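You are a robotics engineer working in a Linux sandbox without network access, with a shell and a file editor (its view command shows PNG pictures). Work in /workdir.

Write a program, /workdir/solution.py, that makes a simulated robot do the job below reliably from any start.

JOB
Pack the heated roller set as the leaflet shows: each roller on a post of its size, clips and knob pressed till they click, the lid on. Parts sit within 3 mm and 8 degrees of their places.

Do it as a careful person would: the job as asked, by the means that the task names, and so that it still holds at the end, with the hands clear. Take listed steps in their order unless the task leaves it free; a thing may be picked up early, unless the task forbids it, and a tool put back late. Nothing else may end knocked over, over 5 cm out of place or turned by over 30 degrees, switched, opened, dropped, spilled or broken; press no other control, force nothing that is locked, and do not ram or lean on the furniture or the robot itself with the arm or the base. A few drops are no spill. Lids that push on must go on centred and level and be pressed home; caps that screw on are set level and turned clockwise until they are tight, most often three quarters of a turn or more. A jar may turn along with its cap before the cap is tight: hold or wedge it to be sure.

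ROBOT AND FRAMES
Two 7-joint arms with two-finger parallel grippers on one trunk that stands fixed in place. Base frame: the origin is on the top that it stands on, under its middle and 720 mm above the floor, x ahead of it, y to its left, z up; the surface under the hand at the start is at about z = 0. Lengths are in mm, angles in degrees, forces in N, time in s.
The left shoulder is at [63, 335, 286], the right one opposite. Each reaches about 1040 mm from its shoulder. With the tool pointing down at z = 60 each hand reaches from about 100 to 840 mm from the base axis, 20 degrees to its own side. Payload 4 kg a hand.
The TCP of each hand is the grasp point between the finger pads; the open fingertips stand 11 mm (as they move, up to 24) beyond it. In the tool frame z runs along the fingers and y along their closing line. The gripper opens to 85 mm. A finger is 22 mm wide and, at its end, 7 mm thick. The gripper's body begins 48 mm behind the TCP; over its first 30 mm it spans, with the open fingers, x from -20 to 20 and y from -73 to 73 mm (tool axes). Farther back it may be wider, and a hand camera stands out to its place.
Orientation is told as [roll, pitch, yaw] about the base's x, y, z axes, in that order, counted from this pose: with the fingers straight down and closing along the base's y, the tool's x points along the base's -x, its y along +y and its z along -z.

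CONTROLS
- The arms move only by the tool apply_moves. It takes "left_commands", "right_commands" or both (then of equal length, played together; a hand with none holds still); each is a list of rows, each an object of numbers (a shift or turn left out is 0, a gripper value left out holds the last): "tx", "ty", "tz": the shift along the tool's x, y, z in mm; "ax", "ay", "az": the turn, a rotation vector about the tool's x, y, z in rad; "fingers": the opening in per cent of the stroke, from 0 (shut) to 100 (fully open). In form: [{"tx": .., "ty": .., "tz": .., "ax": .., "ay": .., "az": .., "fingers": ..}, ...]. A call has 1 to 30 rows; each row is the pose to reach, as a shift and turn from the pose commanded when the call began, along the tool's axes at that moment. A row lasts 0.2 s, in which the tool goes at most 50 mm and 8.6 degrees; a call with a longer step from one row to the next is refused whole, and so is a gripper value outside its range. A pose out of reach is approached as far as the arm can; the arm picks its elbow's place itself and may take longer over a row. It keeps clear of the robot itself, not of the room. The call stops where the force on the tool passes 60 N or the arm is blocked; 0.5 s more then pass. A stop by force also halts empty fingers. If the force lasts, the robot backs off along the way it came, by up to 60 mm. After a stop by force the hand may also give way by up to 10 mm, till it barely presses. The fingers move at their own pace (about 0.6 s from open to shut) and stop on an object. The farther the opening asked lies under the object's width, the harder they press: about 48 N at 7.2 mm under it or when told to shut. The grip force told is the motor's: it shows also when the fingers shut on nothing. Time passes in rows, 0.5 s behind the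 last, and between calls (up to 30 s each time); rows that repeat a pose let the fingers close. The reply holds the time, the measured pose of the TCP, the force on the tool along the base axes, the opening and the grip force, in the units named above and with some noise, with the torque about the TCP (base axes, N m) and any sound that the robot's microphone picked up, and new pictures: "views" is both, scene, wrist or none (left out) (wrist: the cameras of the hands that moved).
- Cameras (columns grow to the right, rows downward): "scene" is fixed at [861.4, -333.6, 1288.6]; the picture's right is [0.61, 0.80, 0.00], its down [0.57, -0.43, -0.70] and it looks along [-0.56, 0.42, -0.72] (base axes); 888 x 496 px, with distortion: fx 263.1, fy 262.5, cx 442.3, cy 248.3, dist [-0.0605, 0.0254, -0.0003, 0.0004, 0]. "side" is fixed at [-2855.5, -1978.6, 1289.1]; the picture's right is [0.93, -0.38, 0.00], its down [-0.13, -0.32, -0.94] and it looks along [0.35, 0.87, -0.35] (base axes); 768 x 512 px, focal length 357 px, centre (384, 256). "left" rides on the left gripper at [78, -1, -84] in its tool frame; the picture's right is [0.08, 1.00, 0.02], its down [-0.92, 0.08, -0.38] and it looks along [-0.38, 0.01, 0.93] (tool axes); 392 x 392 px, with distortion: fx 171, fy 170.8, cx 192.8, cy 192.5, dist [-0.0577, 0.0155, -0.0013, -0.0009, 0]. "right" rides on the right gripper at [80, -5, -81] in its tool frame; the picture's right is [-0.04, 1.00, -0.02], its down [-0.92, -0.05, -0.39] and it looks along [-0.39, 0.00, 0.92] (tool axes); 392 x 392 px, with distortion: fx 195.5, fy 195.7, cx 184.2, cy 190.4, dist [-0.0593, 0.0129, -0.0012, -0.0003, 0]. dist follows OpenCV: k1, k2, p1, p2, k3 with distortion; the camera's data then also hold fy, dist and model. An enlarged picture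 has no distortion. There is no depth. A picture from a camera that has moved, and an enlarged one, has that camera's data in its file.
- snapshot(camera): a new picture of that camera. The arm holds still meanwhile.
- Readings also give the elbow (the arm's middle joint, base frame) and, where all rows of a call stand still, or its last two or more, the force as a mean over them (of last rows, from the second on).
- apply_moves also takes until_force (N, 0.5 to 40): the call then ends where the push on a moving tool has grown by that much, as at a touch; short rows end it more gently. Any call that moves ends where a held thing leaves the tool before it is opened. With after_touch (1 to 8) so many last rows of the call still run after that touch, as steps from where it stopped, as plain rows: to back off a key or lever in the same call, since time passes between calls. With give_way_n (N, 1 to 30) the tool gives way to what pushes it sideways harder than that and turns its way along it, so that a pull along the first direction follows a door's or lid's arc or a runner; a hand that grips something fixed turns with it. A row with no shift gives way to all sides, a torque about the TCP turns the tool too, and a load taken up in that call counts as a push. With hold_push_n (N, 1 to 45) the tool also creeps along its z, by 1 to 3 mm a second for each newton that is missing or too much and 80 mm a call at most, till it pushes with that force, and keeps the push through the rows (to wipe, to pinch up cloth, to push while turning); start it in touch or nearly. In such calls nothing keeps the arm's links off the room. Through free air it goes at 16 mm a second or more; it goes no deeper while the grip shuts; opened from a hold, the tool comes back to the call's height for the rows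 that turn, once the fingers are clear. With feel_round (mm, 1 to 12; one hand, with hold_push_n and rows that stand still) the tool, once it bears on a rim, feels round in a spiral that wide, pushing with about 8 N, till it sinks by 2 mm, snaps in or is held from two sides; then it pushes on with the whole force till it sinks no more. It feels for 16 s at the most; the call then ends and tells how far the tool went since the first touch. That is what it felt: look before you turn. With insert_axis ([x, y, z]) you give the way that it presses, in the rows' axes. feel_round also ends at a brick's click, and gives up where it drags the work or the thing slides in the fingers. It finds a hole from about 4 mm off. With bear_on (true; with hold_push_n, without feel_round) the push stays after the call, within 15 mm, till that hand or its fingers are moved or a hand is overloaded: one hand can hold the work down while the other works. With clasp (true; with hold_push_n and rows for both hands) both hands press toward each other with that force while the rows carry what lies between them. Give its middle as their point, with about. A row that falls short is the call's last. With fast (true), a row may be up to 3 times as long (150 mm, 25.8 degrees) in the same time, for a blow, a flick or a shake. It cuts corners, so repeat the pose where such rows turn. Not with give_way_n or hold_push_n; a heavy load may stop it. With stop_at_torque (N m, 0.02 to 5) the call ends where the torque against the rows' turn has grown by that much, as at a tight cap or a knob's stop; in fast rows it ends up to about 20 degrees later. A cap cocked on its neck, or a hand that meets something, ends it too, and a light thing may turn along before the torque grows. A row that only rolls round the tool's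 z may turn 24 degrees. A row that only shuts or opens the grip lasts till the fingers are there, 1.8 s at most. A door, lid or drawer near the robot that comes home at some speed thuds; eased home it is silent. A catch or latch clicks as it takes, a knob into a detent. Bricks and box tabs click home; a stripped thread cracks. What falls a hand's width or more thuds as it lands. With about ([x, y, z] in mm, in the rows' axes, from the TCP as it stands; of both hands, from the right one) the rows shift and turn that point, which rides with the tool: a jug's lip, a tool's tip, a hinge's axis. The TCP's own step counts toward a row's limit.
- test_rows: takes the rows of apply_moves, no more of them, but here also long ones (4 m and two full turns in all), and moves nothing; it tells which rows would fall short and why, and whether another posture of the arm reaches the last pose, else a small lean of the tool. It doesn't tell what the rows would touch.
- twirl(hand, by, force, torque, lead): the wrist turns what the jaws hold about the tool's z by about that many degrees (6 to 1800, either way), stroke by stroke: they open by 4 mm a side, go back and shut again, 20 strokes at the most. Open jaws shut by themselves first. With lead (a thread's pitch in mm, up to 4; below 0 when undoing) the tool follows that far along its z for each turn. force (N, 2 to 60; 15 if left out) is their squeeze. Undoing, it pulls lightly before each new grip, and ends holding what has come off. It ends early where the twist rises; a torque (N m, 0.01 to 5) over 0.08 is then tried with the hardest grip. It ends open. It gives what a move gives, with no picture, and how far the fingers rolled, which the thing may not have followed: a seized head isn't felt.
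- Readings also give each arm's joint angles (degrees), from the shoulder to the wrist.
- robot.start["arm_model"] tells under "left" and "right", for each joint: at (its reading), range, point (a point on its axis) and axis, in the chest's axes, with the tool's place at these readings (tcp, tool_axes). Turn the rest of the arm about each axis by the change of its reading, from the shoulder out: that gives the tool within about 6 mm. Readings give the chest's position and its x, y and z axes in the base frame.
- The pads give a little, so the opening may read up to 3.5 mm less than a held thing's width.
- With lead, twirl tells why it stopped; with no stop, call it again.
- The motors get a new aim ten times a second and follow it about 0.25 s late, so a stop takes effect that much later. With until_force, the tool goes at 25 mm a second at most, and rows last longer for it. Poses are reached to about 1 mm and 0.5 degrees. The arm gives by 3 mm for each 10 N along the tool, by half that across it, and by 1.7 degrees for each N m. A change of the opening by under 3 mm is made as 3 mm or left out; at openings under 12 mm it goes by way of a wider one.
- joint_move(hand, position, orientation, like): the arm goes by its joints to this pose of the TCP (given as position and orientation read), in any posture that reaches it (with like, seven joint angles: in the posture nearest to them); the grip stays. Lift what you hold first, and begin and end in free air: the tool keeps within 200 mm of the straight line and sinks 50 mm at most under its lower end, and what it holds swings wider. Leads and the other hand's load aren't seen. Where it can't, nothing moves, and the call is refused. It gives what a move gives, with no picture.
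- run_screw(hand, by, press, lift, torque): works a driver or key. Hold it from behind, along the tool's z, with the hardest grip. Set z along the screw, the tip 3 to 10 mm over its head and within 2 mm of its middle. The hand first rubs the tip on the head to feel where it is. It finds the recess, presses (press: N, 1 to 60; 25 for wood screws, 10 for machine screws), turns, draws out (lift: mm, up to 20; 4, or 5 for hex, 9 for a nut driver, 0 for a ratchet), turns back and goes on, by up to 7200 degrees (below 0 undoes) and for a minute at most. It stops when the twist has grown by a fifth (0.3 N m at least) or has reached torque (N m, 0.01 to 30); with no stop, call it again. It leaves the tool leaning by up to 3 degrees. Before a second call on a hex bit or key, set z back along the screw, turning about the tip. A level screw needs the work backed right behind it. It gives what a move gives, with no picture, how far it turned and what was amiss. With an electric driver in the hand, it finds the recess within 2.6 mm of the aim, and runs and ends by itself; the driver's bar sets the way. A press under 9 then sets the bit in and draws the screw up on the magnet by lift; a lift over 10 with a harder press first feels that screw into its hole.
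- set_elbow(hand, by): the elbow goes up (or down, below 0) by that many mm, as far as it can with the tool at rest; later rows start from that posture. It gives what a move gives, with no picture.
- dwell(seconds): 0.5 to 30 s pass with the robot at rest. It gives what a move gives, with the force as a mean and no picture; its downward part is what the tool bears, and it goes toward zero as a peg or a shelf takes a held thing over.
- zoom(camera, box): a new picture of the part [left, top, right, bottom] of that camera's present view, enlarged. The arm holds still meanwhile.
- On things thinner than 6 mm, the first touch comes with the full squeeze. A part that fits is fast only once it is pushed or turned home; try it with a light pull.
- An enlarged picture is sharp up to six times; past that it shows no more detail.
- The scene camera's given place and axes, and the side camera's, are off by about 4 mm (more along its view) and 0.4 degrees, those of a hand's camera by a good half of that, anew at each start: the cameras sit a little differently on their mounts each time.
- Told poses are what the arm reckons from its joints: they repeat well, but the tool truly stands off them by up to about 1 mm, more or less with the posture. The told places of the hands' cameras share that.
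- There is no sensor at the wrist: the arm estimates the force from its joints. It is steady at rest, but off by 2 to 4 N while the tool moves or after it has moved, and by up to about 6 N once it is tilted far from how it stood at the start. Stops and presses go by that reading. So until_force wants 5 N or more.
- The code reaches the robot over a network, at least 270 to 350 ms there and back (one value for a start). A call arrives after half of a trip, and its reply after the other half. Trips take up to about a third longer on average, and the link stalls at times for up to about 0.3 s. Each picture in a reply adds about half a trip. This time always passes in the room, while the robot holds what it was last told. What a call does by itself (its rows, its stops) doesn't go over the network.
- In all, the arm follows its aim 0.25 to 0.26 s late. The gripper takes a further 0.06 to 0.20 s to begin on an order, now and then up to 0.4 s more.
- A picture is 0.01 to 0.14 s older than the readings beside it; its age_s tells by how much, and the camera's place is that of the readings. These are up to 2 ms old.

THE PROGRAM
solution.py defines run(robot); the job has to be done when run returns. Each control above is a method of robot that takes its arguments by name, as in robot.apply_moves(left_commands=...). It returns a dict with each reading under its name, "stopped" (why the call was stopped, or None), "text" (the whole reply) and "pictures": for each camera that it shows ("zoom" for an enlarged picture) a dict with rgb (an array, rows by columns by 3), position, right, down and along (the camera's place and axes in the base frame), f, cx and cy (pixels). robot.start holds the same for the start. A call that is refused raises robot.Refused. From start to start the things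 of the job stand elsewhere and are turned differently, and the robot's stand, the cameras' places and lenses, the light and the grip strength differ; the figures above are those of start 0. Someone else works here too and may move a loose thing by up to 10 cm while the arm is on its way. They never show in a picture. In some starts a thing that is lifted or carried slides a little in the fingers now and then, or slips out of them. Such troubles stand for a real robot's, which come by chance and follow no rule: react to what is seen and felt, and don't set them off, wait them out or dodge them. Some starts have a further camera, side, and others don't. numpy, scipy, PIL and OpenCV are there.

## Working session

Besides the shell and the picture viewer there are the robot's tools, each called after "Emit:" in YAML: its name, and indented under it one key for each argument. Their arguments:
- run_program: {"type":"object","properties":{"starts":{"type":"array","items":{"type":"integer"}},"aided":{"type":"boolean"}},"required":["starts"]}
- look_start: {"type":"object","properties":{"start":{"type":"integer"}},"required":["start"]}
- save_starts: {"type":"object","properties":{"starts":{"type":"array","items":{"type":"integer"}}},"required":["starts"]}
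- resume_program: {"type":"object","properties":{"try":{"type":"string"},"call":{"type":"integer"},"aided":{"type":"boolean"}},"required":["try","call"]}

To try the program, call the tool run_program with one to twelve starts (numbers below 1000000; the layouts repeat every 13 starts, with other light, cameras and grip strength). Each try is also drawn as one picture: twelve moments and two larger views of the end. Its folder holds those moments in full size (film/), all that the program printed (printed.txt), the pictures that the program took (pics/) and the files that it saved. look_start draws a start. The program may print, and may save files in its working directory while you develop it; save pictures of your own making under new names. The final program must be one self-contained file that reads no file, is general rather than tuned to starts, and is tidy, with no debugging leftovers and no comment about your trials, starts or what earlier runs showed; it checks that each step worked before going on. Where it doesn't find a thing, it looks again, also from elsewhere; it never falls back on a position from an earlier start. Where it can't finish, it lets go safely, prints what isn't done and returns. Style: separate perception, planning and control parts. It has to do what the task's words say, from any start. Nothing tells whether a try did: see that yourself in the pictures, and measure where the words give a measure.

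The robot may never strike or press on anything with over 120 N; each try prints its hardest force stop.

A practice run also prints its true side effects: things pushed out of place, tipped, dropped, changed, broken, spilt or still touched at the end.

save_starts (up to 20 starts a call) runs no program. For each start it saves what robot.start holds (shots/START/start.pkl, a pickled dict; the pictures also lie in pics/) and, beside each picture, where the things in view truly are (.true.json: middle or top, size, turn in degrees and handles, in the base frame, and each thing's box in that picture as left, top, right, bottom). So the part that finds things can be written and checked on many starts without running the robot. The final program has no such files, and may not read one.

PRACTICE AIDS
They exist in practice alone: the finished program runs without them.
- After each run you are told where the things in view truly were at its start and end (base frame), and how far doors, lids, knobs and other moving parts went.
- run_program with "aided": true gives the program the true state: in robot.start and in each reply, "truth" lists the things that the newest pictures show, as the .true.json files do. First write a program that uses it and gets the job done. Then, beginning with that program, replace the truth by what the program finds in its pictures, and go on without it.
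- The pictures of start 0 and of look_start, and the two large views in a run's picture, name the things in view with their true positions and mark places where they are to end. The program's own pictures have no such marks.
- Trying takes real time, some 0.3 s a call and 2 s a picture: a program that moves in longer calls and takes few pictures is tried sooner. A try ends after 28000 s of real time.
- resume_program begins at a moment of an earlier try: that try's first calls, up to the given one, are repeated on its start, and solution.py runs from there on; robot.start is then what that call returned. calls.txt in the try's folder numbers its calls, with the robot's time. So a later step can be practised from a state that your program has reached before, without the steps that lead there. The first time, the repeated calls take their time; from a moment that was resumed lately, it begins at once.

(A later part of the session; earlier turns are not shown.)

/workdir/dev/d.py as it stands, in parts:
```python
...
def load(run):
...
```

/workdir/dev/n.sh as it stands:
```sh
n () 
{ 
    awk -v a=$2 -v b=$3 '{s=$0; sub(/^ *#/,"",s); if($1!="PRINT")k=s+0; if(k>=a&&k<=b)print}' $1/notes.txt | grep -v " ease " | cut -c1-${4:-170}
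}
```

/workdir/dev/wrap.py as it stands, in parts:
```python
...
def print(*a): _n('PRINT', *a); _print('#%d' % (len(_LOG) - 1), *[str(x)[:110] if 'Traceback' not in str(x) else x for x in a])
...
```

```bash
cd /workdir/dev; cat src/5_arm.py; cat build.sh; cat mkresume.py
```

```text
# ======================================================================================
# Control
# ======================================================================================

TOUCH = 8.0         # the push that counts as a touch
CROSSING = 290      # how far a hand may work on the other one's side


class Setback(Exception):
    """A step did not work out; the job looks at the table again and goes on from what it sees."""


class Arm:
    """One arm with its gripper and its camera."""

    def __init__(self, robot, name):
        self.robot, self.name, self.reply = robot, name, robot.start
        self.side = 1 if name == "left" else -1
        chest = np.array(robot.start["chest position"])
        self.shoulder = chest + robot.start["arm_model"][name]["point"][1]
        self.rest = rest_of(self.shoulder)
        self.lens = robot.start["pictures"].get(name) or robot.snapshot(camera=name)["pictures"][name]
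        self.mount = Mount(self.pose.inverse @ camera_pose(self.lens))
        self.aim = self.pose        # the pose last commanded, which rows count from
        self.free_push = 0.0        # what the push read when the hand last hung free
        self.clicks = 0             # how often it heard a part click home, less how often one came off

    def may_cross_to(self, place):
        return self.side * place[1] > -CROSSING

    # ---- readings ----

    def reading(self, what):
        return np.array(self.reply[f"{self.name}_{what}"], float)

    @property
    def pose(self):
        turned = Rotation.from_euler("xyz", self.reading("orientation"), degrees=True).as_matrix()
        return Pose(self.reading("position"), turned @ TOOL_DOWN)

    @property
    def stance(self):
        pose = self.pose
        bearing = heading(pose.t - self.shoulder)
        head = bearing + wrap(pose.yaw + 180 - bearing)
        fingers = turn(Z, -head) @ pose.R[:, 2]
        return Stance(pose.t, head, heading((-fingers[2], -fingers[0])))

    @property
    def gap(self):
        return float(self.reading("finger_gap"))

    @property
    def push(self):
        return self.reading("contact_force")[2] - self.free_push

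    @property
    def gripping(self):
        return self.reading("grasp_force") > 6 and self.gap > 3

    # ---- pictures ----

    def eye_at(self, place, head=0.0):
        """The stance that puts the camera at this place, or as near to it and leaning as little as the arm allows."""
        easier = X if np.linalg.norm(place - self.shoulder) < 550 else unit((self.shoulder - place) * (1, 1, 0))
        stances = [bringing(self.mount.told.t, place + off * easier, head, lean)
                   for off in range(0, 200, 30) for lean in (0, 8, 16)]
        return next((stance for stance in stances if in_reach(self.shoulder, stance)), stances[0])

    def framing(self, tool):
        """A view whose geometry, though not its picture, is the camera's at this tool pose."""
        camera = tool @ self.mount.told
        right, down, along = camera.R.T
        return View({**self.lens, "position": camera.t, "right": right, "down": down, "along": along}, self.mount, self.gap)

    def foresight(self, depth):
        """How far ahead the camera sees at that depth under it, with the fingers pointing down."""
        view = self.framing(self.rest.pose)
        return (view.on_level((view.centre[0], 0), view.camera.t[2] - depth)[0] - view.camera.t)[0]

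    def snapshot(self):
        return View(self.robot.snapshot(camera=self.name)["pictures"][self.name], self.mount, self.gap)

    def zoom(self, points, margin):
        """An enlarged picture that holds these points with a margin (mm) round them."""
        view = self.framing(self.pose)
        pixels, full = view.project(points), view.size.min()
        side = np.clip(np.ptp(pixels, axis=0).max() + 2 * margin / view.mm_per_pixel(points.mean(0)), full / 6, full)
        corner = np.clip((pixels.min(0) + pixels.max(0) - side) / 2, 0, view.size - side)
        reply = self.robot.zoom(camera=self.name, box=[float(v) for v in np.r_[corner, corner + side]])
        return View(reply["pictures"]["zoom"], self.mount, self.gap)

    # ---- moves ----

    def send(self, poses, gap=None, **options):
        """Plays rows, each a pose relative to the aim. Gives why the call was stopped, if it was."""
        rows = [dict(zip(("tx", "ty", "tz", "ax", "ay", "az"), np.r_[step.t, np.radians(step.rotation)].tolist()))
                for step in poses]
        if gap is not None:
            rows = [{**row, "fingers": float(np.clip(100 * gap / STROKE, 0, 100))} for row in rows]
        self.reply = self.robot.apply_moves(**{f"{self.name}_commands": rows}, **options)
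        heard = str(self.reply.get("heard"))
        self.clicks += heard.count("snap") + heard.count("click") - heard.count("pop")
        self.aim = self.aim @ poses[-1]
        off = self.aim.inverse @ self.pose
        if not self.reply["stopped"] and np.linalg.norm(off.t) < 2 and np.linalg.norm(off.rotation) < 1.5:
            self.aim = self.aim.nudged(0.25 * np.r_[off.t, off.rotation], self.aim.R)
        elif self.reply["stopped"] or self.push < TOUCH:
            self.aim = self.pose
        return self.reply["stopped"]

    def follow(self, path, gap=None, **options):
        """Runs through these stances, one a row. Gives why it was stopped, if it was."""
        for first in range(0, len(path), 30):
            stopped = self.send([self.aim.inverse @ stance.pose for stance in path[first:first + 30]], gap, **options)
            if stopped:
                return stopped
            if "out of reach" in self.reply["text"]:
                raise Setback(f"the {self.name} hand fell short of its aim")
        return None

    def path(self, legs):
        """The rows to each (goal, pace) in turn, at most pace mm long."""
        at, path = self.stance, []
        for goal, pace in legs:
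            turning = np.hypot(goal.head - at.head, goal.lean - at.lean)
            tenths = np.diff([at.toward(goal, share, self.shoulder).t for share in np.linspace(0, 1, 11)], axis=0)
            rows = int(max(10 * np.linalg.norm(tenths, axis=1).max() / pace, turning / 7.5)) + 1
            path += [at.toward(goal, (i + 1) / rows, self.shoulder) for i in range(rows)]
            at = goal
        return path

    def move(self, *waypoints, gap=None, pace=32.0):
        """Goes through free air by way of the waypoints."""
        for goals in (waypoints, waypoints[-1:]):
            stopped = self.follow(self.path([(goal, pace) for goal in goals]), gap)
            if stopped or np.linalg.norm(self.reading("contact_force")) > 15:
                raise Setback(stopped or f"the {self.name} hand met something")
            if np.linalg.norm(self.pose.t - waypoints[-1].t) < 3:
                self.free_push = self.reading("contact_force")[2]
                return
        raise Setback(f"the {self.name} hand did not arrive")

    def feel_down(self, legs, force=TOUCH):
        """Goes along the (goal, pace) legs till the push grows by force. Gives how far above the end it stopped."""
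        self.follow(self.path(legs), until_force=force)
        note('felt', self.pose.t - legs[-1][0].t, self.reading('contact_force'))
        return self.pose.t[2] - legs[-1][0].t[2]

    def press(self, force, rows, **options):
        """Pushes straight down with that force for so many rows. The push stays. Gives why it was stopped, if it was."""
        return self.send([Pose()] * rows, hold_push_n=force, insert_axis=(-self.pose.R[2]).tolist(), **options)

    def ease_off(self):
        """Draws back till the hand no longer pushes down."""
        for _ in range(6):
            if self.push < 4:
                break
            self.send([Pose(share * 0.4 * self.push * self.pose.R[2]) for share in (0.5, 1)])
            note('ease', self.push, self.pose.t)
            self.aim = self.pose

    def grip(self, gap):
        self.send([Pose()], gap)

    def unfold(self, stance):
        """Goes to the stance by the joints, into the posture with the elbow up."""
        angles = Rotation.from_matrix(stance.pose.R @ TOOL_DOWN).as_euler("xyz", degrees=True)
        self.reply = self.robot.joint_move(hand=self.name, position=stance.t.tolist(), orientation=angles.tolist(),
                                           like=posture(self.shoulder, stance).tolist())
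        self.aim = self.pose if self.reply["stopped"] else stance.pose

    def keep_posture(self):
        """Rows let the posture drift toward the joints' ends; this takes it back. The hand has to be high up."""
        if abs(self.reading("joint angles") - posture(self.shoulder, self.stance)).max() > 20:
            note('drift', self.reading("joint angles"))
            with suppress(self.robot.Refused):
                self.unfold(self.stance)
#!/bin/bash
cd /workdir
if [ "$1" = final ]; then cat dev/src/*.py | grep -v '^ *note(' > solution.py; else cat dev/src/*.py $1 dev/wrap.py > solution.py; fi
python -m pyflakes solution.py 2>/dev/null; python -c "import solution"; wc -l solution.py
# usage: mkresume.py RUN CALL SIDE KIND INDEX [lostx losty] [unfilled e.g. JUMBO:3]; writes exp_r.py (practice only)
exec(open('/workdir/dev/fake.py').read())
run,call,side,kind,index=sys.argv[1:6];call=int(call)
P,T,L,V=fake(run,call,side)
rest=sys.argv[6:];lost=[float(a) for a in rest if ':' not in a];un=[(eval(a.split(':')[0]),int(a.split(':')[1])) for a in rest if ':' in a]
names={JUMBO:'JUMBO',LARGE:'LARGE',SMALL:'SMALL',CLIP:'CLIP',KNOB:'KNOB',LID:'LID'}
fix={n:(t.tolist(),R.tolist()) for n,(t,R) in L[0][1].items()}
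ks=None
for i in sorted(V):
    if V[i].kind=='snapshot' and V[i].name=='right' and V[i].camera.t[1]<-100:
        T.survey(V[i]);ks=T.candidates(KNOB)[0].pose.t.tolist();break
open('/workdir/dev/exp_r.py','w').write(f'''

SPARE_TRIES = 9
def run(robot):
    packer = Packer(robot)
    for arm in packer.arms: arm.mount.fix = Pose(*map(np.array, {fix}[arm.name]))
    for arm in packer.arms: note('mount', mount=arm)
    packer.arm = packer.arms[{int(side=='right')}]
    packer.table = Table(Pose(np.array({T.base.t.tolist()}), np.array({T.base.R.tolist()})))
    packer.table.filled = [{', '.join('(%s, %d)'%(names[k],i) for k,i in T.filled if (k,i) not in un)}]
    packer.knob_start = {'Pose(np.array(%s))'%ks if ks else None}
    {'packer.lost[%s] = (packer.arm, np.array(%s))'%(kind,lost+[150]) if lost else ''}
    _LOG[0][2]['state'] = (packer.table.base.t, packer.table.base.R, [(k.name, i) for k, i in packer.table.filled])
    _search = packer.search
    packer.search = lambda kind, thoroughly: _search(kind, True)
    packer.rise(20)
    for xy in LOOKOUTS[:2]: packer.survey(packer.look_from(packer.table.base((*xy, 290))))
    print('result', packer.advance())
    packer.withdraw()
''')
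```

```bash
cd /workdir/runs; . ../dev/n.sh; n 042_start3901 420 480 260; ls 042_start3901; sed -n 436,444p 042_start3901/calls.txt | cut -c1-400
```

```text
#420 survey kn cl cl cl cl li
#424 take clip [ 255.15 -153.43   29.01] [-0.04 -0.12 -1.07] 0.333 0.0 0.953 grasp 0.29 0 15.994 | vs truth [ 0.15 -0.43  1.01] -90.0 0
#426 felt [-0.25 -0.47 -0.15] [-1.3  0.  -0.1]
#427 gripped 0.1 37.2 [-0.9 -0.8 -0.8]
#427 DROP clip row 18 of 24
PRINT Setback with the clip: DROP row 18
#428 ===== clip 0 914.9
#431 drift [ 21.5  -2.7 -18.4 116.5  -0.8  66.5 -39.4]
#433 base [0.35 0.18 0.07] 0.277 0.916
#436 survey kn cl cl cl li
   #441 949s right hand out of reach, approached as far as the arm can: row 6 (row 6: the arm would meet the other arm; short by 13.0 mm and 1.0 degrees)
PRINT Setback with the clip: the right hand fell short of its aim
#441 ===== clip 0 949.2
#446 base [ 0.07 -0.08  0.25] -0.011 0.932
#448 drift [ 61.6  35.2 -24.1  87.1  15.7  61.  -89.6]
#450 survey kn cl cl cl li
   #455 986s right hand out of reach, approached as far as the arm can: row 6 (row 6: the arm would meet the other arm; short by 11.0 mm and 1.0 degrees)
PRINT Setback with the clip: the right hand fell short of its aim
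#455 ===== clip 0 985.9
#460 base [ 0.    0.07 -0.  ] -0.054 0.93
#463 survey kn cl cl cl li
   #468 1021s right hand out of reach, approached as far as the arm can: row 6 (row 6: the arm would meet the other arm; short by 11.0 mm and 1.0 degrees)
PRINT Setback with the clip: the right hand fell short of its aim
#468 ===== clip 0 1020.6
#473 base [-0.03 -0.17  0.04] 0.01 0.92
#476 survey kn cl cl cl li
calls.txt
film
film.png
log.pkl
notes.txt
pics
printed.txt
solution.py
436 939.2 s snapshot
437 943.2 s apply_moves
438 943.6 s zoom
439 946.6 s apply_moves
440 947.0 s zoom
441 949.2 s apply_moves
442 950.3 s apply_moves
443 957.2 s apply_moves
444 959.0 s apply_moves
```

```bash
cd /workdir/dev; cat fake.py; cat wrap.py; cat ed.py; cat src/3_parts.py | sed -n '/^class Table/,$p'
```

```text
exec(open('/workdir/dev/d.py').read())
import re
def fake(run,upto,side='left'):
    L,V,M=load(run)
    class R: start=L[0][2];Refused=KeyError
    P=Packer(R);P.arm=P.arms[side=='right']
    if 'state' in L[0][2]:
        t,Rm,fl=L[0][2]['state'];P.table=T=Table(Pose(t,Rm));T.filled=[([k for k in LEAFLET_ORDER if k.name==n][0],i) for n,i in fl]
        return P,T,L,V
    zs=[i for i in sorted(V) if V[i].name=='left' and i>3][:4]
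    cam=[V[i].camera for i in zs]
    f,b,q=calibrate([V[i] for i in zs],find_base(V[zs[0]],36),0)
    P.table=T=Table(b)
    cur=None
    for l in open('/workdir/runs/%s/notes.txt'%run):
        m=re.match(r'#(\d+) ===== (.*) (\d) ',l)
        if m and int(m[1])<=upto: cur=(m[2],int(m[3]))
    for k,i in T.free_seats():
        if (k.name,i)==cur: break
        T.filled.append((k,i))
    return P,T,L,V
def show(parts): return [(p.kind.name[:2],p.pose.t.round().tolist(),round(p.pose.tilt)) for p in parts]


# ---- development wrapper ----
import pickle as _pk, traceback as _tb, time as _time
np.set_printoptions(precision=2, suppress=True, linewidth=200)
_LOG = []
_NOTES = []
_print = print
def _n(*a): _NOTES.append(' '.join(map(str, a)))
def print(*a): _n('PRINT', *a); _print('#%d' % (len(_LOG) - 1), *[str(x)[:110] if 'Traceback' not in str(x) else x for x in a])
def note(*a, mount=None, truth=None):
    a = list(a)
    if mount: _LOG[0][1][mount.name] = (mount.mount.fix.t, mount.mount.fix.R)
    if truth is not None and _LOG[-1][2].get('truth'):
        T = [t for t in _LOG[-1][2]['truth'] if 'centre' in t]
        d = [truth.pose.t - t['centre'] - 34.5 * Z * ('lid' in t['name']) for t in T]
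        j = int(np.argmin(np.linalg.norm(d, axis=1)))
        if np.linalg.norm(d[j]) < 25: a += ['| vs truth', d[j], T[j].get('yaw'), T[j].get('tilt')]
    _n('#%d' % (len(_LOG) - 1), *[round(float(x), 3) if isinstance(x, (float, np.floating)) else x for x in a])
class _Proxy:
    def __init__(s, r): s.r = r; s.start = r.start; s.Refused = r.Refused; _LOG.append(('start', {}, _pack(r.start)))
    def __getattr__(s, n):
        def f(**kw):
            try: a = getattr(s.r, n)(**kw)
            except s.r.Refused as e:
                _LOG.append((n, kw, {'refused': str(e)})); print('REFUSED', n, e); raise
            _LOG.append((n, kw, _pack(a)))
            ex = [l for l in a['text'].split('\n') if not l.startswith(('stops so far', 'left_', 'right_', 'chest', 'clock', 'left joints', 'right joints', 'taken')) and 'times; it has' not in l]
            if ex: _n('   #%d %.0fs' % (len(_LOG) - 1, a.get('clock', 0)), ' | '.join(ex)[:420])
            return a
        return f
def _pack(a):
    a = dict(a)
    a['pictures'] = {k: {**p, 'rgb': cv2.imencode('.png', p['rgb'])[1]} for k, p in a.get('pictures', {}).items() if k not in ('scene', 'side')}
    return a
_run = run
def run(robot):
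    try: _run(_Proxy(robot))
    except Exception: print(_tb.format_exc())
    open('notes.txt', 'w').write('\n'.join(_NOTES) + '\n')
    _pk.dump(_LOG, open('log.pkl', 'wb'))
import glob
def ed(n,*pairs):
    p=glob.glob('/workdir/dev/src/%d_*.py'%n)[0];s=open(p).read()
    for a,b in zip(pairs[::2],pairs[1::2]):
        if isinstance(a,tuple):
            i=s.index(a[0]);j=s.index(a[1],i+1) if a[1] else len(s);s=s[:i]+b+s[j:]
        else:
            assert s.count(a)==1,(s.count(a),a);s=s.replace(a,b)
    open(p,'w').write(s)
class Table:
    """What is known of the things on the table. It changes only by what pictures show."""

    def __init__(self, base):
        self.base = self.layout = base      # the layout stays where the base was first seen
        self.loose = []
        self.filled = []                    # the kinds and numbers of the filled seats
        self.reopened = []                  # those that were emptied again to get at a fallen part
        self.phantoms = []                  # kinds and places that a closer look did not bear out

    def seat(self, kind, index):
        return self.base @ SEATS[kind][index]

    def free_seats(self):
        """The kinds and numbers of the seats that are still to be filled, in the leaflet's order."""
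        return [(kind, i) for kind in LEAFLET_ORDER for i in range(len(SEATS[kind])) if (kind, i) not in self.filled]

    def packed(self, base=Pose()):
        """The packed parts, on a base that stands there."""
        return [Part(kind, base @ SEATS[kind][i]) for kind, i in self.filled]

    def track_base(self, view, slack, in_front=()):
        """Draws the base onto the picture. Tells whether it was found within slack of its place."""
        pose, quality = fit_base(view, self.base, slack, self.packed(), in_front)
        note('base', pose.t - self.base.t, wrap(pose.yaw - self.base.yaw), quality)
        if quality > 0.6:
            self.base = pose
        return self.base is pose

    def regain_base(self, view):
        """Finds the base again after it was moved. Tells whether that worked."""
        pose = find_base(view, self.base.t[2], self.base.s, self.packed())
        if pose:
            self.base = replace(pose, t=view.on_level(view.project(pose.t), self.base.t[2])[0])
        return pose is not None

    def parts_in(self, view, colours):
        hidden = outside_work_area(view, self.layout) | base_cover(view, self.base)
        hidden |= view.cover([piece for part in self.packed(self.base) for piece in part.pieces], 2)
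        parts, level = [], table_level(self.layout)
        for colour in colours:
            hidden |= view.cover([piece for part in parts for piece in part.pieces], 2)
            if colour == CLIP.colour:       # lit patches between the rollers' shadows would pass for clips
                shadows = [part.pose.t + lathe([(75, -30)], 16) for part in parts if part.kind.bore]
                parts += find_parts(view, colour, level, self.base.s, hidden | view.cover(shadows))
            else:
                parts += find_parts(view, colour, level, self.base.s, hidden)
        return parts

    def survey(self, view):
        """Renews the list of loose parts for the area under the camera."""
        def in_sight(part):
            return apart(part.pose, view.camera) < SURVEY_RADIUS and view.shows(view.project(part.pose.t), 8)

        def still_there(part):
            if not in_sight(part) or view.lookup(view.hand_cover(), part.pose.t):
                return True
            return colour_share(view, part) > 0.55
        parts = list(filter(in_sight, self.parts_in(view, dict.fromkeys(kind.colour for kind in LEAFLET_ORDER))))
        parts += [part for part in self.loose if still_there(part) and all(apart(part.pose, p.pose) > 20 for p in parts)]
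        lids = [part for part in parts + self.loose if part.kind is LID]      # there is only one
        self.loose = [part for part in parts if part.kind is not LID] + lids[:1]

    def forget(self, part):
        self.loose = [other for other in self.loose if other.kind is not part.kind or apart(other.pose, part.pose) > 12]

    def beside(self, kind, index):
        """The loose parts that lie next to this seat."""
        return [part for part in self.loose if apart(self.seat(kind, index), part.pose) < 70]

    def unpack_beside(self, part):
        """Counts the packed roller that is next to this part as loose again. Gives it, if there is one."""
        near = [seat for seat in self.filled if seat[0].bore and seat not in self.reopened and part in self.beside(*seat)]
        if not near:
            return None
        kind, index = min(near, key=lambda seat: apart(self.seat(*seat), part.pose))
        self.filled.remove((kind, index))
        self.reopened.append((kind, index))
        self.loose.append(Part(kind, self.seat(kind, index)))
        return self.loose[-1]

    def doubted(self, kind, place):
        return any(other is kind and np.linalg.norm(where - place) < 8 for other, where in self.phantoms)

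    def candidates(self, kind):
        return [part for part in self.loose if part.kind is kind and not self.doubted(kind, part.pose.t)]

    def accounted_for(self, view, kind, onto_leaflet=25):
        """The pixels in which the kind's colour is no sign of a missing part. A round one may show against the leaflet."""
        alike = [piece for part in self.loose + self.packed(self.base) if part.kind.colour == kind.colour
                 for piece in part.pieces] + shiny_pieces(self.base) * (kind is CLIP)
        far_edge = LEAFLET_X + onto_leaflet * (not kind.jaws)
        return outside_work_area(view, self.layout, far_edge) | view.cover(alike, 2)

    def sightings(self, view, kind):
        """Places where the picture shows a patch of the kind's colour that no known part explains; the likeliest first."""
        level = self.base.t[2] + 60 * (kind is LID)
        coarseness = view.mm_per_pixel(view.on_level(view.size / 2, level)[0])
        coloured = telltale_pixels(view, kind, coarseness, self.accounted_for(view, kind), solid_likeness)
        area, crispness, found = (kind.radius / coarseness) ** 2, view.crispness(coarseness), []
        for pixels in blobs(coloured, 0.25 * area):
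            place = view.on_level(pixels.mean(0), level)[0]
            off = apart(Pose(place), view.camera) / SURVEY_RADIUS
            crisp = crispness[pixels[:, 1], pixels[:, 0]].mean() / CRISP if kind is CLIP else 1.0
            if len(pixels) < 6 * area and off < 1 and crisp >= 1 and not self.doubted(kind, place):
                found.append((crisp - off, place))
        return best_first(found)

    def standing_at(self, view, kind, place):
        """The part of this kind that a close picture shows upright on the mat at about this place, if any."""
        parts = [part for part in self.parts_in(view, [kind.colour]) if np.linalg.norm(part.pose.t - place) < 12]
        return next((part for part in parts if part.kind is kind and right_way_up([view], part).upright), None)

    def stray_at(self, views, kind, place):
        """The part of this kind that these pictures show at about this place in any attitude, if any."""
        others = post_pieces(self.base) + [piece for part in self.loose + self.packed(self.base) for piece in part.pieces]
        seen = [(view, view.mm_per_pixel(place), self.accounted_for(view, kind, 100)) for view in views]
        signs = [telltale_pixels(view, kind, coarseness, hidden) for view, coarseness, hidden in seen]
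        part = fit_stray(views, signs, kind, place, self.base.s, others)
        if kind is CLIP and not part:
            signs = [outlined_pixels(view, coarseness, hidden | view.cover(others)) for view, coarseness, hidden in seen]
            part = fit_stray(views, signs, kind, place, self.base.s, others)
        return part
```

```bash
cd /workdir/dev; cat d.py; cat > /tmp/a.py <<'E'
exec(open('/workdir/dev/d.py').read())
import pickle
L=pickle.load(open('/workdir/runs/042_start3901/log.pkl','rb'))
for i in (437,439,441,455):
    r=L[i][2]
    print(i,{k:r[k] for k in r if 'position' in k or 'orient' in k or 'elbow' in k or 'joint' in k})
print(L[441][2]['text'])
E
python /tmp/a.py; grep -l "would meet" /workdir/runs/*/notes.txt; grep -h "out of reach" /workdir/runs/*/notes.txt | sed 's/.*(row/(row/' | cut -c1-90 | sed 's/[0-9.]\+/N/g' | sort | uniq -c
```

```text
import pickle,glob,sys,os,time,json
src=''.join(open(f).read() for f in sorted(glob.glob('/workdir/dev/src/*.py')))
open('/tmp/_src.py','w').write(src)
exec(compile(src,'/tmp/_src.py','exec'))
note=lambda *a,**k:print(*[round(float(x),3) if isinstance(x,(float,np.floating)) else x for x in a])
np.set_printoptions(precision=2, suppress=True, linewidth=200)
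def toolpose(r,n):
    return Pose(np.array(r[n+'_position'],float),Rotation.from_euler('xyz',r[n+'_orientation'],degrees=True).as_matrix()@TOOL_DOWN)
def load(run):
    L=pickle.load(open(glob.glob('/workdir/runs/%s/log.pkl'%run)[0],'rb'))
    st=L[0][2]
    for n,kw,r in L[1:3]:
        if n=='snapshot': st['pictures'].setdefault(kw['camera'],r['pictures'][kw['camera']])
    M={n:Mount(toolpose(st,n).inverse@camera_pose(st['pictures'][n])) for n in('left','right')}
    V={};last=st
    for n,(t,R) in L[0][1].items(): M[n].fix=Pose(t,R)
    for i,(n,kw,r) in enumerate(L):
        if n=='mount': M[kw['name']].fix=Pose(kw['t'],kw['R']);continue
        if 'left_finger_gap' in r: last=r
        if n in('snapshot','zoom') and 'pictures' in r:
            p=dict(list(r['pictures'].values())[0]);p['rgb']=cv2.imdecode(p['rgb'],1)
            v=View(p,M[kw['camera']],last[kw['camera']+'_finger_gap']);v.name=kw['camera'];v.kind=n;v.last=last;v.box=kw.get('box');V[i]=v
    return L,V,M
def draw(v,edges=(),k=2,reach=None,texts=()):
    im=cv2.resize(v.rgb.astype(np.uint8)[...,::-1],None,fx=k,fy=k,interpolation=cv2.INTER_CUBIC)
    cols=[(0,0,255),(0,255,0),(255,0,0),(0,255,255)]
    for j,e in enumerate(edges):
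        for p in v.project(e[0]):
            cv2.circle(im,tuple(np.rint(((np.clip(p,-999,999)+.5)*k-.5)*8).astype(int).tolist()),6,cols[j%4],-1,cv2.LINE_AA,3)
    im=im[::-1,::-1].copy()
    for j,t in enumerate(texts): cv2.putText(im,t,(3,12+13*j),0,0.42,(0,0,0),3);cv2.putText(im,t,(3,12+13*j),0,0.42,(0,255,255),1)
    return im
def sheet(ims,cols,out='/tmp/m.png',scale=1):
    H=max(i.shape[0] for i in ims);W=max(i.shape[1] for i in ims)
    M=np.zeros(((len(ims)+cols-1)//cols*H,cols*W,3),np.uint8)
    for k,i in enumerate(ims): M[k//cols*H:k//cols*H+i.shape[0],k%cols*W:k%cols*W+i.shape[1]]=i
    cv2.imwrite(out,M if scale==1 else cv2.resize(M,None,fx=scale,fy=scale,interpolation=cv2.INTER_AREA))
rv=lambda R:Rotation.from_matrix(R).as_rotvec(degrees=True)
437 {'left_position': [330.4, 479.9, 300.3], 'left_orientation': [-0.1, -0.1, -180.0], 'left_joint angles': [1.1, 0.7, 30.9, 107.3, -0.2, 72.1, 29.8], 'left_elbow': [67.9, 335.9, 706.8], 'right_position': [144.2, 147.4, 151.4], 'right_orientation': [-0.2, 0.0, 180.0], 'right_joint angles': [67.8, 34.1, -18.8, 91.9, 12.6, 55.8, -90.7], 'right_elbow': [154.0, -115.0, 635.0], "right joints allow a turn about the tool's z of": [130.0, -310.0], 'chest position': [0.3, -0.0, 285.6]}
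439 {'left_position': [330.5, 479.9, 300.2], 'left_orientation': [-0.1, -0.1, -180.0], 'left_joint angles': [1.1, 0.7, 30.9, 107.3, -0.2, 72.1, 29.9], 'left_elbow': [69.0, 336.0, 707.0], 'right_position': [118.7, 67.5, 151.8], 'right_orientation': [-0.4, 0.0, 180.0], 'right_joint angles': [66.8, 25.0, -19.9, 108.3, 11.0, 48.2, -92.2], 'right_elbow': [135.0, -170.9, 668.1], "right joints allow a turn about the tool's z of": [130.0, -320.0], 'chest position': [0.3, -0.0, 285.6]}
441 {'left_position': [330.4, 480.0, 300.4], 'left_orientation': [-0.1, -0.1, -180.0], 'left_joint angles': [1.1, 0.7, 30.9, 107.3, -0.2, 72.1, 29.8], 'left_elbow': [68.0, 336.1, 707.1], 'right_position': [101.4, 215.4, 172.7], 'right_orientation': [0.2, -14.7, -179.9], 'right_joint angles': [64.5, 43.4, -25.0, 73.5, 2.4, 67.8, -84.3], 'right_elbow': [188.9, -73.0, 592.9], "right joints allow a turn about the tool's z of": [120.0, 0.0], 'chest position': [0.3, -0.0, 285.6]}
455 {'left_position': [330.5, 480.2, 299.8], 'left_orientation': [0.1, 0.0, 180.0], 'left_joint angles': [-1.8, 0.8, 28.2, 107.3, -0.5, 72.1, 30.2], 'left_elbow': [68.9, 336.1, 707.1], 'right_position': [102.0, 217.0, 172.8], 'right_orientation': [0.1, -14.8, -180.0], 'right_joint angles': [73.5, 41.3, -7.2, 73.7, -10.5, 68.5, -74.9], 'right_elbow': [144.0, -66.0, 603.0], "right joints allow a turn about the tool's z of": [120.0, 0.0], 'chest position': [0.3, -0.0, 285.6]}
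clock: 949.2
left_position: [330.4, 480.0, 300.4]
left_orientation: [-0.1, -0.1, -180.0]
left_contact_force: [-1.1, -0.3, 0.8]
left_ft_torque: [0.07, -0.08, 0.1]
left_finger_gap: 85.3
left_grasp_force: 0.1
left_joint angles: [1.1, 0.7, 30.9, 107.3, -0.2, 72.1, 29.8]
left_elbow: [68.0, 336.1, 707.1]
right_position: [101.4, 215.4, 172.7]
right_orientation: [0.2, -14.7, -179.9]
right_contact_force: [-1.2, -0.2, -0.3]
right_ft_torque: [0.24, -0.26, -0.06]
right_finger_gap: 85.3
right_grasp_force: 0.1
right_joint angles: [64.5, 43.4, -25.0, 73.5, 2.4, 67.8, -84.3]
right_elbow: [188.9, -73.0, 592.9]
right hand out of reach, approached as far as the arm can: row 6 (row 6: the arm would meet the other arm; short by 13.0 mm and 1.0 degrees)
right joints allow a turn about the tool's z of: [120.0, 0.0]
chest position: [0.3, -0.0, 285.6]
chest axes: [[1.0, 0.0, 0.0], [0.0, 1.0, 0.0], [0.0, 0.0, 1.0]]
/workdir/runs/022_start1/notes.txt
/workdir/runs/022_start3/notes.txt
/workdir/runs/022_start6/notes.txt
/workdir/runs/024_start6/notes.txt
/workdir/runs/042_start3901/notes.txt
     10 (row N: joint N at its end (N is at the shoulder); short by N mm and N degrees)
     43 (row N: the arm would meet the other arm; short by N mm and N degrees)
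      8 (row N: the arm would meet the robot's body; short by N mm and N degrees)
     10 PRINT Setback with the knob: the clip is out of reach
```

```bash
cd /workdir/runs; . ../dev/n.sh; n 042_start3908 112 200 230
```

```text
#115 take large roller [470.44 380.55  32.58] [-0.03 -0.06 -0.52] -0.0 0.0 0.82 grasp -30.0 0 15.64 | vs truth [ 0.44  0.55 -0.42] -123.0 0
#117 felt [ 0.06  0.35 -0.39] [ 0.1 -0.7  0.4]
#118 gripped 0.029 35.9 [-0.4 -0.7 -0.2]
#118 DROP large roller row 16 of 18
PRINT Setback with the large roller: DROP row 16
#119 ===== large roller 0 241.0
#122 base [0.73 0.48 0.55] 0.058 0.914
#124 survey la la la sm sm sm sm kn cl cl cl li
#130 stray large roller [386.35 140.8   68.66] [-0.01 -0.    1.  ] 1.433 | vs truth [ 0.35  0.8  -0.34] -101.0 0
#138 stray large roller [386.32 140.56  68.83] [-0.  0.  1.] 1.403 | vs truth [ 0.32  0.56 -0.17] -101.0 0
#140 survey cl cl cl cl la la la sm sm sm sm kn la ju li
#146 stray jumbo roller [417.41 130.8   68.34] [ 0.   -0.01  1.  ] 0.96 | vs truth [ 0.41  0.8  -0.66] -11.0 0
#150 stray jumbo roller [417.29 130.74  68.39] [ 0.01 -0.01  1.  ] 0.971 | vs truth [ 0.29  0.74 -0.61] -11.0 0
PRINT Setback with the large roller: the jumbo roller is not where it seemed to be
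#150 ===== jumbo roller 0 311.0
#153 base [-0.09 -0.03  0.05] -0.042 0.903
#155 survey cl cl cl cl la la la sm sm sm sm kn la li
#161 stray large roller [386.26 140.62  68.88] [-0.01  0.    1.  ] 1.354 | vs truth [ 0.26  0.62 -0.12] -101.0 0
#161 aside large roller [386.26 140.62  68.88] 0.359 [408.66  12.44  33.78] 0.0
#163 take large roller [386.28 140.56  68.57] [ 0.02 -0.06 -0.31] 58.522 0.359 0.76 grasp 20.0 0 12.313 | vs truth [ 0.28  0.56 -0.43] -101.0 0
   #165 345s stopped in row 5 (left hand): the force on the tool changed by as much as was asked; the commanded pose now lies on the row's line, as far along as the tool got
#165 felt [ 0.75 -0.55 23.32] [ 0.8  0.2 -0.2]
PRINT Setback with the jumbo roller: the fingers met something beside the large roller
#165 ===== jumbo roller 0 345.2
#168 base [-0.    0.23 -0.24] -0.011 0.906
#172 survey cl cl cl cl la la la sm sm sm sm kn la li
#178 stray large roller [385.97 140.72  69.05] [ 0.01 -0.    1.  ] 1.421 | vs truth [-0.03  0.72  0.05] -101.0 0
#178 aside large roller [385.97 140.72  69.05] 0.369 [408.66  12.44  33.78] 0.0
#180 take large roller [385.96 140.66  68.53] [-0.   -0.06 -0.52] -240.412 0.369 0.745 grasp 20.0 0 12.563 | vs truth [-0.04  0.66 -0.47] -101.0 0
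   #182 391s stopped in row 5 (left hand): the force on the tool changed by as much as was asked; the commanded pose now lies on the row's line, as far along as the tool got
#182 felt [ 0.42 -0.06 23.36] [ 0.8 -1.3 -0.2]
PRINT Setback with the jumbo roller: the fingers met something beside the large roller
#182 ===== jumbo roller 0 390.6
#184 drift [ 40.4   2.6  20.3 113.   -1.   64.5 -19.7]
#186 base [-0.11 -0.28  0.19] 0.017 0.895
#190 survey cl cl cl cl la la la sm sm sm sm kn la li
#196 stray large roller [385.94 140.51  68.82] [0.01 0.01 1.  ] 1.415 | vs truth [-0.06  0.51 -0.18] -101.0 0
#196 aside large roller [385.94 140.51  68.82] 0.586 [408.66  12.44  33.78] 0.0
#198 take large roller [385.99 140.52  68.4 ] [ 0.05  0.01 -0.42] 81.883 0.586 0.795 grasp 20.0 0 12.424 | vs truth [-0.01  0.52 -0.6 ] -101.0 0
   #200 438s stopped in row 5 (left hand): the force on the tool changed by as much as was asked; the commanded pose now lies on the row's line, as far along as the tool got
#200 felt [ 1.15 -0.04 23.19] [ 0.3 -0.3  0.6]
PRINT Setback with the jumbo roller: the fingers met something beside the large roller
#200 ===== jumbo roller 0 437.9
```

```bash
cd /workdir/dev; sed -n '1,/^class Table/p' src/3_parts.py
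```

```text
# ---- the parts ----

SURVEY_RADIUS = 280     # how far from under the camera parts are looked for
CRISP = 0.03            # the least crispness of a clip in a picture
TOLERANCE = 3.0         # how far from its place a packed part may sit


def contour_probes(view, kind, pose):
    """Points within a part's silhouette, with weights that add up to 1, and just outside it, to -0.5."""
    n = 40
    points, ways = outline(view, [pose(p) for p in kind.pieces], n)
    outward = max(1.5, 1.3 * view.mm_per_pixel(pose.t)) * unit(np.cross(ways, points - view.camera.t))
    if kind.bore and pose.tilt < 45:
        inner = pose(lathe([((kind.bore + kind.half[0]) / 2, kind.top)], n))
    else:
        inner = 0.55 * points + 0.45 * pose.t
    rings = {0.65: points - outward, 0.35: inner, -0.5: points + 1.3 * outward}
    return np.vstack(list(rings.values())), np.concatenate([np.full(len(r), w / len(r)) for w, r in rings.items()])


def colour_share(view, part):
    """How much of what is in view of the part has its colour."""
    points, weights = contour_probes(view, part.kind, part.pose)
    points = points[(weights > 0) & ~view.lookup(view.hand_cover(), points, True).astype(bool)]
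    image = view.likeness(part.kind.colour, view.mm_per_pixel(part.pose.t))
    return float(view.lookup(image, points).sum() / max(len(points), 20))


def fit_part(views, part, leeway, slack, masks=None, axes=np.eye(3)):
    """Draws a part that is placed to within slack onto its edges outside the masks. Gives it with the share that agree."""
    hidden = {view: view.hand_cover() | (masks[i] if masks else False) for i, view in enumerate(views)}
    widest = max(2.0, slack / views[-1].mm_per_pixel(part.pose.t))
    pose, quality = fit_pose(views, lambda view, at: unhidden(view, part_edges(view, part.kind, at), hidden[view]),
                             part.pose, leeway, np.geomspace(widest, max(1.5, widest / 6), 4), 0.4, axes)
    return Part(part.kind, pose), quality


def merit_of(view, image, part, quality):
    """How well a fitted part matches the picture's edges and the image of its colour; 0 if too badly."""
    kind = part.kind
    points, weights = contour_probes(view, kind, part.pose)
    score = view.lookup(image, points) @ weights
    if quality < 0.45 or score < 0.3 or score + quality < (1.05 if kind.bore else 1.25):
        return 0.0
    if kind is CLIP and view.crispness(view.mm_per_pixel(part.pose.t))[view.cover(part.pieces)].mean() < CRISP:
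        return 0.0
    merit = score + 2 * quality + 0.25 * part.upright
    if kind.bore and part.upright:
        merit += agreement(view, circle_edge(part.pose(kind.top * Z), part.pose.s * kind.bore), 1.5) - 0.4
    return merit


def match_blob(view, image, pixels, kinds, level, scale):
    """The part, resting on that level, that best explains these pixels, if any does; with its merit."""
    hull = cv2.convexHull(pixels.astype(np.int32))[:, 0]
    blur = max(1.0, 1.2 / view.mm_per_pixel(view.on_level(hull, level)[0]))
    best = (0.0, None)
    for kind, rest in sorted(((k, r) for k in kinds for r in k.rests), key=lambda way: way[1] is not UPRIGHT):
        if rest is not UPRIGHT and best[0] > 2.6:
            break
        rim = view.on_level(hull, level + scale * kind.rest_height(rest))
        middle, reach = (rim.max(0) + rim.min(0)) / 2, np.minimum(np.ptp(rim, axis=0) / 2, 90)
        lying = abs(rest[2, 2]) < 0.5
        yaws = range(0, 360 if lying and not kind.bore else 180, 15 if lying or kind.jaws else 180)
        poses = [Pose(middle, turn(Z, a) @ rest, scale) for a in yaws]
        shifts = lattice(steps(reach[0], 3), steps(reach[1], 3))
        guess, score = best_match(view, image, lambda at: contour_probes(view, kind, at), poses, shifts)
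        if score < (0.35 if kind is CLIP else 0.5):
            continue
        guesses = [guess] + (edge_search(view, kind, poses, shifts, blur)[:1] if kind is CLIP else [])
        rise = 0.0 if kind is KNOB else 2.0     # the knob is too small for its size in a picture to tell its height
        for guess in guesses:
            part, quality = fit_part([view], Part(kind, guess), (3, 3, rise, 0, 0, 8 * (len(yaws) > 1)), 3.5)
            best = max(best, (merit_of(view, image, part, quality), part), key=lambda entry: entry[0])
    return best


def solid_likeness(view, colour, coarseness):
    """In the shade only the edges of a clip's wings look white; this fills in what lies between them."""
    image = view.likeness(colour, coarseness)
    if colour != CLIP.colour:
        return image
    crisp = image * (cv2.dilate(view.crispness(coarseness), np.ones((3, 3))) > CRISP)
    return np.maximum(image, 0.8 * cv2.morphologyEx(crisp, cv2.MORPH_CLOSE, np.ones((int(14 / coarseness) | 1,) * 2)))


def find_parts(view, colour, level, scale, hidden):
    """The parts of this colour that rest on that level, outside the hidden pixels; the surest first."""
    kinds = [kind for kind in LEAFLET_ORDER if kind.colour == colour]
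    coarseness = view.mm_per_pixel(view.on_level(view.size / 2, level)[0])
    image = solid_likeness(view, colour, coarseness) * ~hidden
    least, found = 130 / coarseness ** 2, []
    waiting = [pixels for pixels in blobs(image > 0.5, least) if len(pixels) < (25 if CLIP in kinds else 150) * least]
    for pixels in islice(waiting, 16):
        merit, part = match_blob(view, image, pixels, kinds, level, scale)
        if part:
            found.append((merit, part))
            image = image * ~view.cover(part.pieces, 1)
            remains = np.zeros(image.shape, bool)
            remains[pixels[:, 1], pixels[:, 0]] = True
            waiting += blobs(remains & (image > 0.5), 2 * least)
    return best_first(found)


def outside_work_area(view, layout, far_edge=LEAFLET_X):
    """The pixels that show the hand, the robot's stand, the leaflet or what lies beyond the mat."""
    pixels = lattice(np.arange(2, view.size[1], 4), np.arange(2, view.size[0], 4))[:, 1::-1]
    ground = view.on_level(pixels, table_level(layout))
    x, y, _ = layout.inverse(ground).T
    outside = (ground[:, 0] < STAND_REACH) | (x > np.where(y > LEAFLET_Y[0], far_edge, 260)) | (abs(y + 100) > 600)
    outside |= np.linalg.norm((ground - view.camera.t)[:, :2], axis=1) > 1.25 * SURVEY_RADIUS
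    outside = outside.reshape(view.size[1] // 4, -1).astype(np.uint8)
    return (cv2.resize(outside, tuple(view.size), interpolation=cv2.INTER_NEAREST) > 0) | view.hand_cover()


def base_cover(view, base):
    body = lattice(BODY_X, BODY_Y, (-BODY_HEIGHT, 0))
    rail = lattice((RAIL_X - 7, RAIL_X + 7), RAIL_Y, (0, BLOCK_HEIGHT))
    return view.cover([base(body), base(rail)] + post_pieces(base), 2)


def shiny_pieces(base):
    """The bare metal that shows once the rollers are on: the posts' tops, the rail and the pin."""
    tops = [post[post[:, 2] > post[:, 2].mean()] for post in post_pieces(base)]
    return tops + [base(lattice((RAIL_X - 1, RAIL_X + 1), RAIL_Y, (RAIL_HEIGHT,))), base(lathe(PIN_PROFILE) + PIN)]


def edge_search(view, kind, poses, shifts, blur):
    """For each pose, the shift that lays most of the part's edges on the picture's; the best first."""
    smooth = cv2.GaussianBlur(view.rgb, (0, 0), blur)
    slopes = np.stack(np.gradient(smooth, axis=(1, 0)), -1) * blur
    slopes = np.take_along_axis(slopes, np.linalg.norm(slopes, axis=3).argmax(2)[..., None, None], 2)[:, :, 0]
    hidden = view.hand_cover()
    slopes *= ~hidden[..., None] / (np.linalg.norm(slopes, axis=2, keepdims=True) + 4)
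    found = []
    for pose in poses:
        points, ways = part_edges(view, kind, pose)
        along = unit(view.project(points + 0.1 * ways) - view.project(points))
        at = np.clip(np.rint(view.project(points + shifts[:, None])), 0, view.size - 1).astype(int)
        met = slopes[at[..., 1], at[..., 0]]
        scores = (abs(met[..., 0] * along[:, 1] - met[..., 1] * along[:, 0]) - abs((met * along).sum(2))).mean(1)
        found.append((scores.max(), pose.shifted(shifts[scores.argmax()])))
    return best_first(found)


def find_held(view, part):
    """The part in the fingers, which may have slid or turned along the pads, and how well it fits."""
    axes, coarseness = view.tool.R, view.mm_per_pixel(part.pose.t)

    def fit(pose, looseness):
        leeway = (0.2 * looseness * coarseness, 0.3, 0.3 * looseness * coarseness, 0.2, 0.7 * looseness * coarseness, 0.3)
        return fit_part([view], Part(part.kind, pose), leeway, 1.0, axes=axes)

    def merit(found):
        change = part.pose.inverse @ found[0].pose
        return found[1] - min(0.15, 0.02 * (np.linalg.norm(change.t) + np.linalg.norm(change.rotation)))
    best = fit(part.pose, 1)
    for reach, step, freely in ((9, 0.5, False), (4, 0.6, True), (15, 1.3, True)):     # straight down is likeliest
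        if best[1] > 0.78:
            break
        poses = [replace(part.pose, R=turn(axes[:, 1], a) @ part.pose.R) for a in steps(2 * reach * freely, 2.5 * step)]
        shifts = lattice(steps(reach * freely, step), (0,), steps(reach, step) + reach / 3)
        shifts = shifts @ axes.T if freely else -shifts
        guesses = edge_search(view, part.kind, poses, shifts, max(1.0, 0.4 * step / coarseness))
        best = max([best] + [fit(guess, 8 if freely else 1) for guess in guesses[:3]], key=merit)
    return best


# ---- parts that have fallen, and may lie anywhere and any way ----

def telltale_pixels(view, kind, coarseness, hidden, likeness=View.likeness):
    """The pixels of the kind's colour. The lid veils what it lies on, so only its handle is fully purple."""
    coloured = view.likeness("purple") > 0.8 if kind is LID else likeness(view, kind.colour, coarseness) > 0.5
    thinnest = int(max(2, (6 if kind is LID else 0.12 * kind.radius) / coarseness)) | 1
    return cv2.morphologyEx((coloured & ~hidden).astype(np.uint8), cv2.MORPH_OPEN, np.ones((thinnest, thinnest)))


def outlined_pixels(view, coarseness, hidden):
    """The pixels amid edges that nothing known explains. On the plate, which is as grey as a clip, only these show it."""
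    def disc(width):
        return cv2.getStructuringElement(cv2.MORPH_ELLIPSE, (int(width / coarseness) | 1,) * 2)
    plain = ((view.likeness("purple") < 0.5) & ~hidden).astype(np.uint8)
    edges = cv2.erode(plain, np.ones((9, 9))) * (view.crispness() > 0.02)
    return cv2.morphologyEx(cv2.morphologyEx(edges, cv2.MORPH_CLOSE, disc(12)) * plain, cv2.MORPH_OPEN, disc(4))


def patch_near(view, kind, place, signs):
    """The mask of those patches of the signs that a part at about this place can account for."""
    coarseness = view.mm_per_pixel(place)
    patches = [(pixels[:, 1], pixels[:, 0]) for pixels in blobs(signs, 0.08 * (kind.radius / coarseness) ** 2)
               if np.linalg.norm(pixels.mean(0) - view.project(place)) * coarseness < kind.radius + 8
               and np.ptp(pixels, axis=0).max() * coarseness < 2.8 * kind.radius]
    crispness, weights = view.crispness(coarseness), np.zeros(signs.shape)
    for patch in patches:
        weights[patch] = crispness[patch].mean() if kind is CLIP else 1.0
    return weights > 0.4 * weights.max()


def triangulate(views, masks):
    """The point nearest to the rays through the masks' middles."""
    rays = [unit(view.on_level(np.argwhere(mask).mean(0)[::-1], 0)[0] - view.camera.t) for view, mask in zip(views, masks)]
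    across = [np.eye(3) - np.outer(ray, ray) for ray in rays]
    return np.linalg.solve(sum(across), sum(a @ view.camera.t for a, view in zip(across, views)))


def overlap_with(views, masks, kind, others):
    """A function that tells how well a part at a pose covers the masks, where the others may hide some of it."""
    shrink, corners = 4, np.vstack(kind.pieces)
    cuts = np.cumsum([len(piece) for piece in kind.pieces])[:-1]
    patches = [mask[::shrink, ::shrink] for mask in masks]
    bare = []       # how much it counts against a pose that it covers a pixel outside the mask
    for view, mask in zip(views, masks):
        cost = 2.0 - 1.65 * view.likeness("grey") if kind is CLIP else 1.0      # white is grey in the shade
        bare.append((~mask * np.where(view.cover(others) | view.hand_cover(), 0.15, cost))[::shrink, ::shrink])

    def overlap(pose):
        shared = whole = 0.0
        for view, patch, cost in zip(views, patches, bare):
            drawn = np.zeros(patch.shape, np.uint8)
            for piece in np.split(np.rint(view.project(pose(corners)) * 8 / shrink).astype(np.int32), cuts):
                cv2.fillConvexPoly(drawn, cv2.convexHull(piece), 1, shift=3)
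            shared += drawn[patch].sum()
            whole += patch.sum() + (drawn * cost).sum()
        return shared / whole
    return overlap


def right_way_up(views, part):
    """Settles what the outline of a round part leaves open: which of its ends is its top."""
    pose = part.pose
    if part.kind.bore:
        wrong = pose.tilt > 90
    elif part.kind is KNOB:     # its socket is underneath
        view = max(views, key=lambda view: abs(unit(pose.inverse(view.camera.t))[2]))
        facing = np.sign(pose.inverse(view.camera.t)[2])
        middle, ring = (np.median(view.lookup(view.tints()[0], pose(lathe([(r, facing * KNOB.top)])))) for r in (1.5, 7))
        note('socket', ring - middle, facing)
        wrong = (ring - middle > 0.15) == (facing > 0)
    else:
        wrong = False
    return Part(part.kind, replace(pose, R=pose.R @ OVERTURNED)) if wrong else part


def fit_stray(views, signs, kind, place, scale, others):
    """The part at about this place in any attitude, from the signs of it in several views; None if they show none."""
    for _ in range(2):
        masks = [patch_near(view, kind, place, mask) for view, mask in zip(views, signs)]
        areas = [mask.sum() * view.mm_per_pixel(place) ** 2 for view, mask in zip(views, masks)]
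        seen = [i for i, area in enumerate(areas) if area > 0.5 * np.median(areas)]
        if len(seen) < 2:
            return None
        place = triangulate([views[i] for i in seen], [masks[i] for i in seen])
    views, masks = [views[i] for i in seen], [masks[i] for i in seen]
    overlap = overlap_with(views, masks, kind, others)
    attitudes = [turn(Z, yaw) @ turn(Y, tilt) @ turn(Z, spin)
                 for tilt in range(0, 1 if kind is LID else 181 if kind is CLIP else 91, 30)
                 for yaw in range(0, 360, 30 if tilt % 180 else 360) for spin in range(0, 180, 30 if kind.jaws else 180)]
    strides = np.vstack([np.zeros(6), np.diag([4.0, 4, 4, 14, 14, 14])])
    in_front = [view.cover(others, 1) & ~mask for view, mask in zip(views, grown(masks))]

    def onto_masks(guess):
        step = minimize(lambda d: -overlap(guess.nudged(d, np.eye(3))), np.zeros(6), method="Nelder-Mead",
                        options={"initial_simplex": strides, "maxfev": 130}).x
        return guess.nudged(step, np.eye(3))

    def onto_edges(guess):
        part = Part(kind, guess)
        for slack in (3.0, 2.5, 1.5):
            part, quality = fit_part(views, part, slack * np.repeat((0.7, 2.5), 3), slack, in_front)
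        return overlap(part.pose) + 0.7 * quality, part
    guesses = sorted((Pose(place, R, scale) for R in attitudes), key=overlap)[-(14 if kind is CLIP else 5):]
    fits, pivot = [onto_edges(onto_masks(guess)) for guess in guesses], Pose(place)
    if max(merit for merit, _ in fits) < 0.75:
        return None
    for part in best_first(fits)[:3 if kind is CLIP else 1]:       # out of false optima
        fits += [onto_edges(onto_masks(pivot @ Pose(R=turn(part.pose.R @ axis, a)) @ pivot.inverse @ part.pose))
                 for axis in (X, Y, 2 * Y) for a in (-18, 18)]
    if kind is CLIP:        # its outline tells little about a turn in its own plane
        pose = best_first(fits)[0].pose
        fits += [onto_edges(pose @ Pose(R=turn(X, a) @ turn(Y, b))) for a in range(0, 360, 20) for b in (-7, 7)]
    merit, part = max(fits, key=lambda entry: entry[0])
    note('stray', kind.name, part.pose.t, part.pose.R[:, 2], merit, truth=part)
    return right_way_up(views, part) if merit > 1.0 else None


def grown(masks):
    return [cv2.dilate(mask.astype(np.uint8), np.ones((9, 9))) > 0 for mask in masks]


# ---- packed parts, and all that is known ----

def fits_seat(part, seat):
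    """Whether the part is centred on the seat, with no corner standing high."""
    high = (part.footprint[:, 2] - seat(part.kind.foot * Z)[2]).max()
    note('fits?', part.kind.name, part.pose.t - seat.t, part.pose.tilt, wrap(part.pose.yaw - seat.yaw, 180) * bool(part.kind.jaws), high)
    return apart(part.pose, seat) < TOLERANCE and high < TOLERANCE


def is_seated(view, kind, seat):
    """Whether the picture shows a part of this kind in that seat."""
    part, quality = fit_part([view], Part(kind, seat), (0.5, 0.5, 3) + (0.5 * (kind is LID),) * 3, 2.5)
    note('seated?', quality, colour_share(view, part))
    return quality > (0.45 if colour_share(view, part) > 0.3 else 0.8) and fits_seat(part, seat)


class Table:
```

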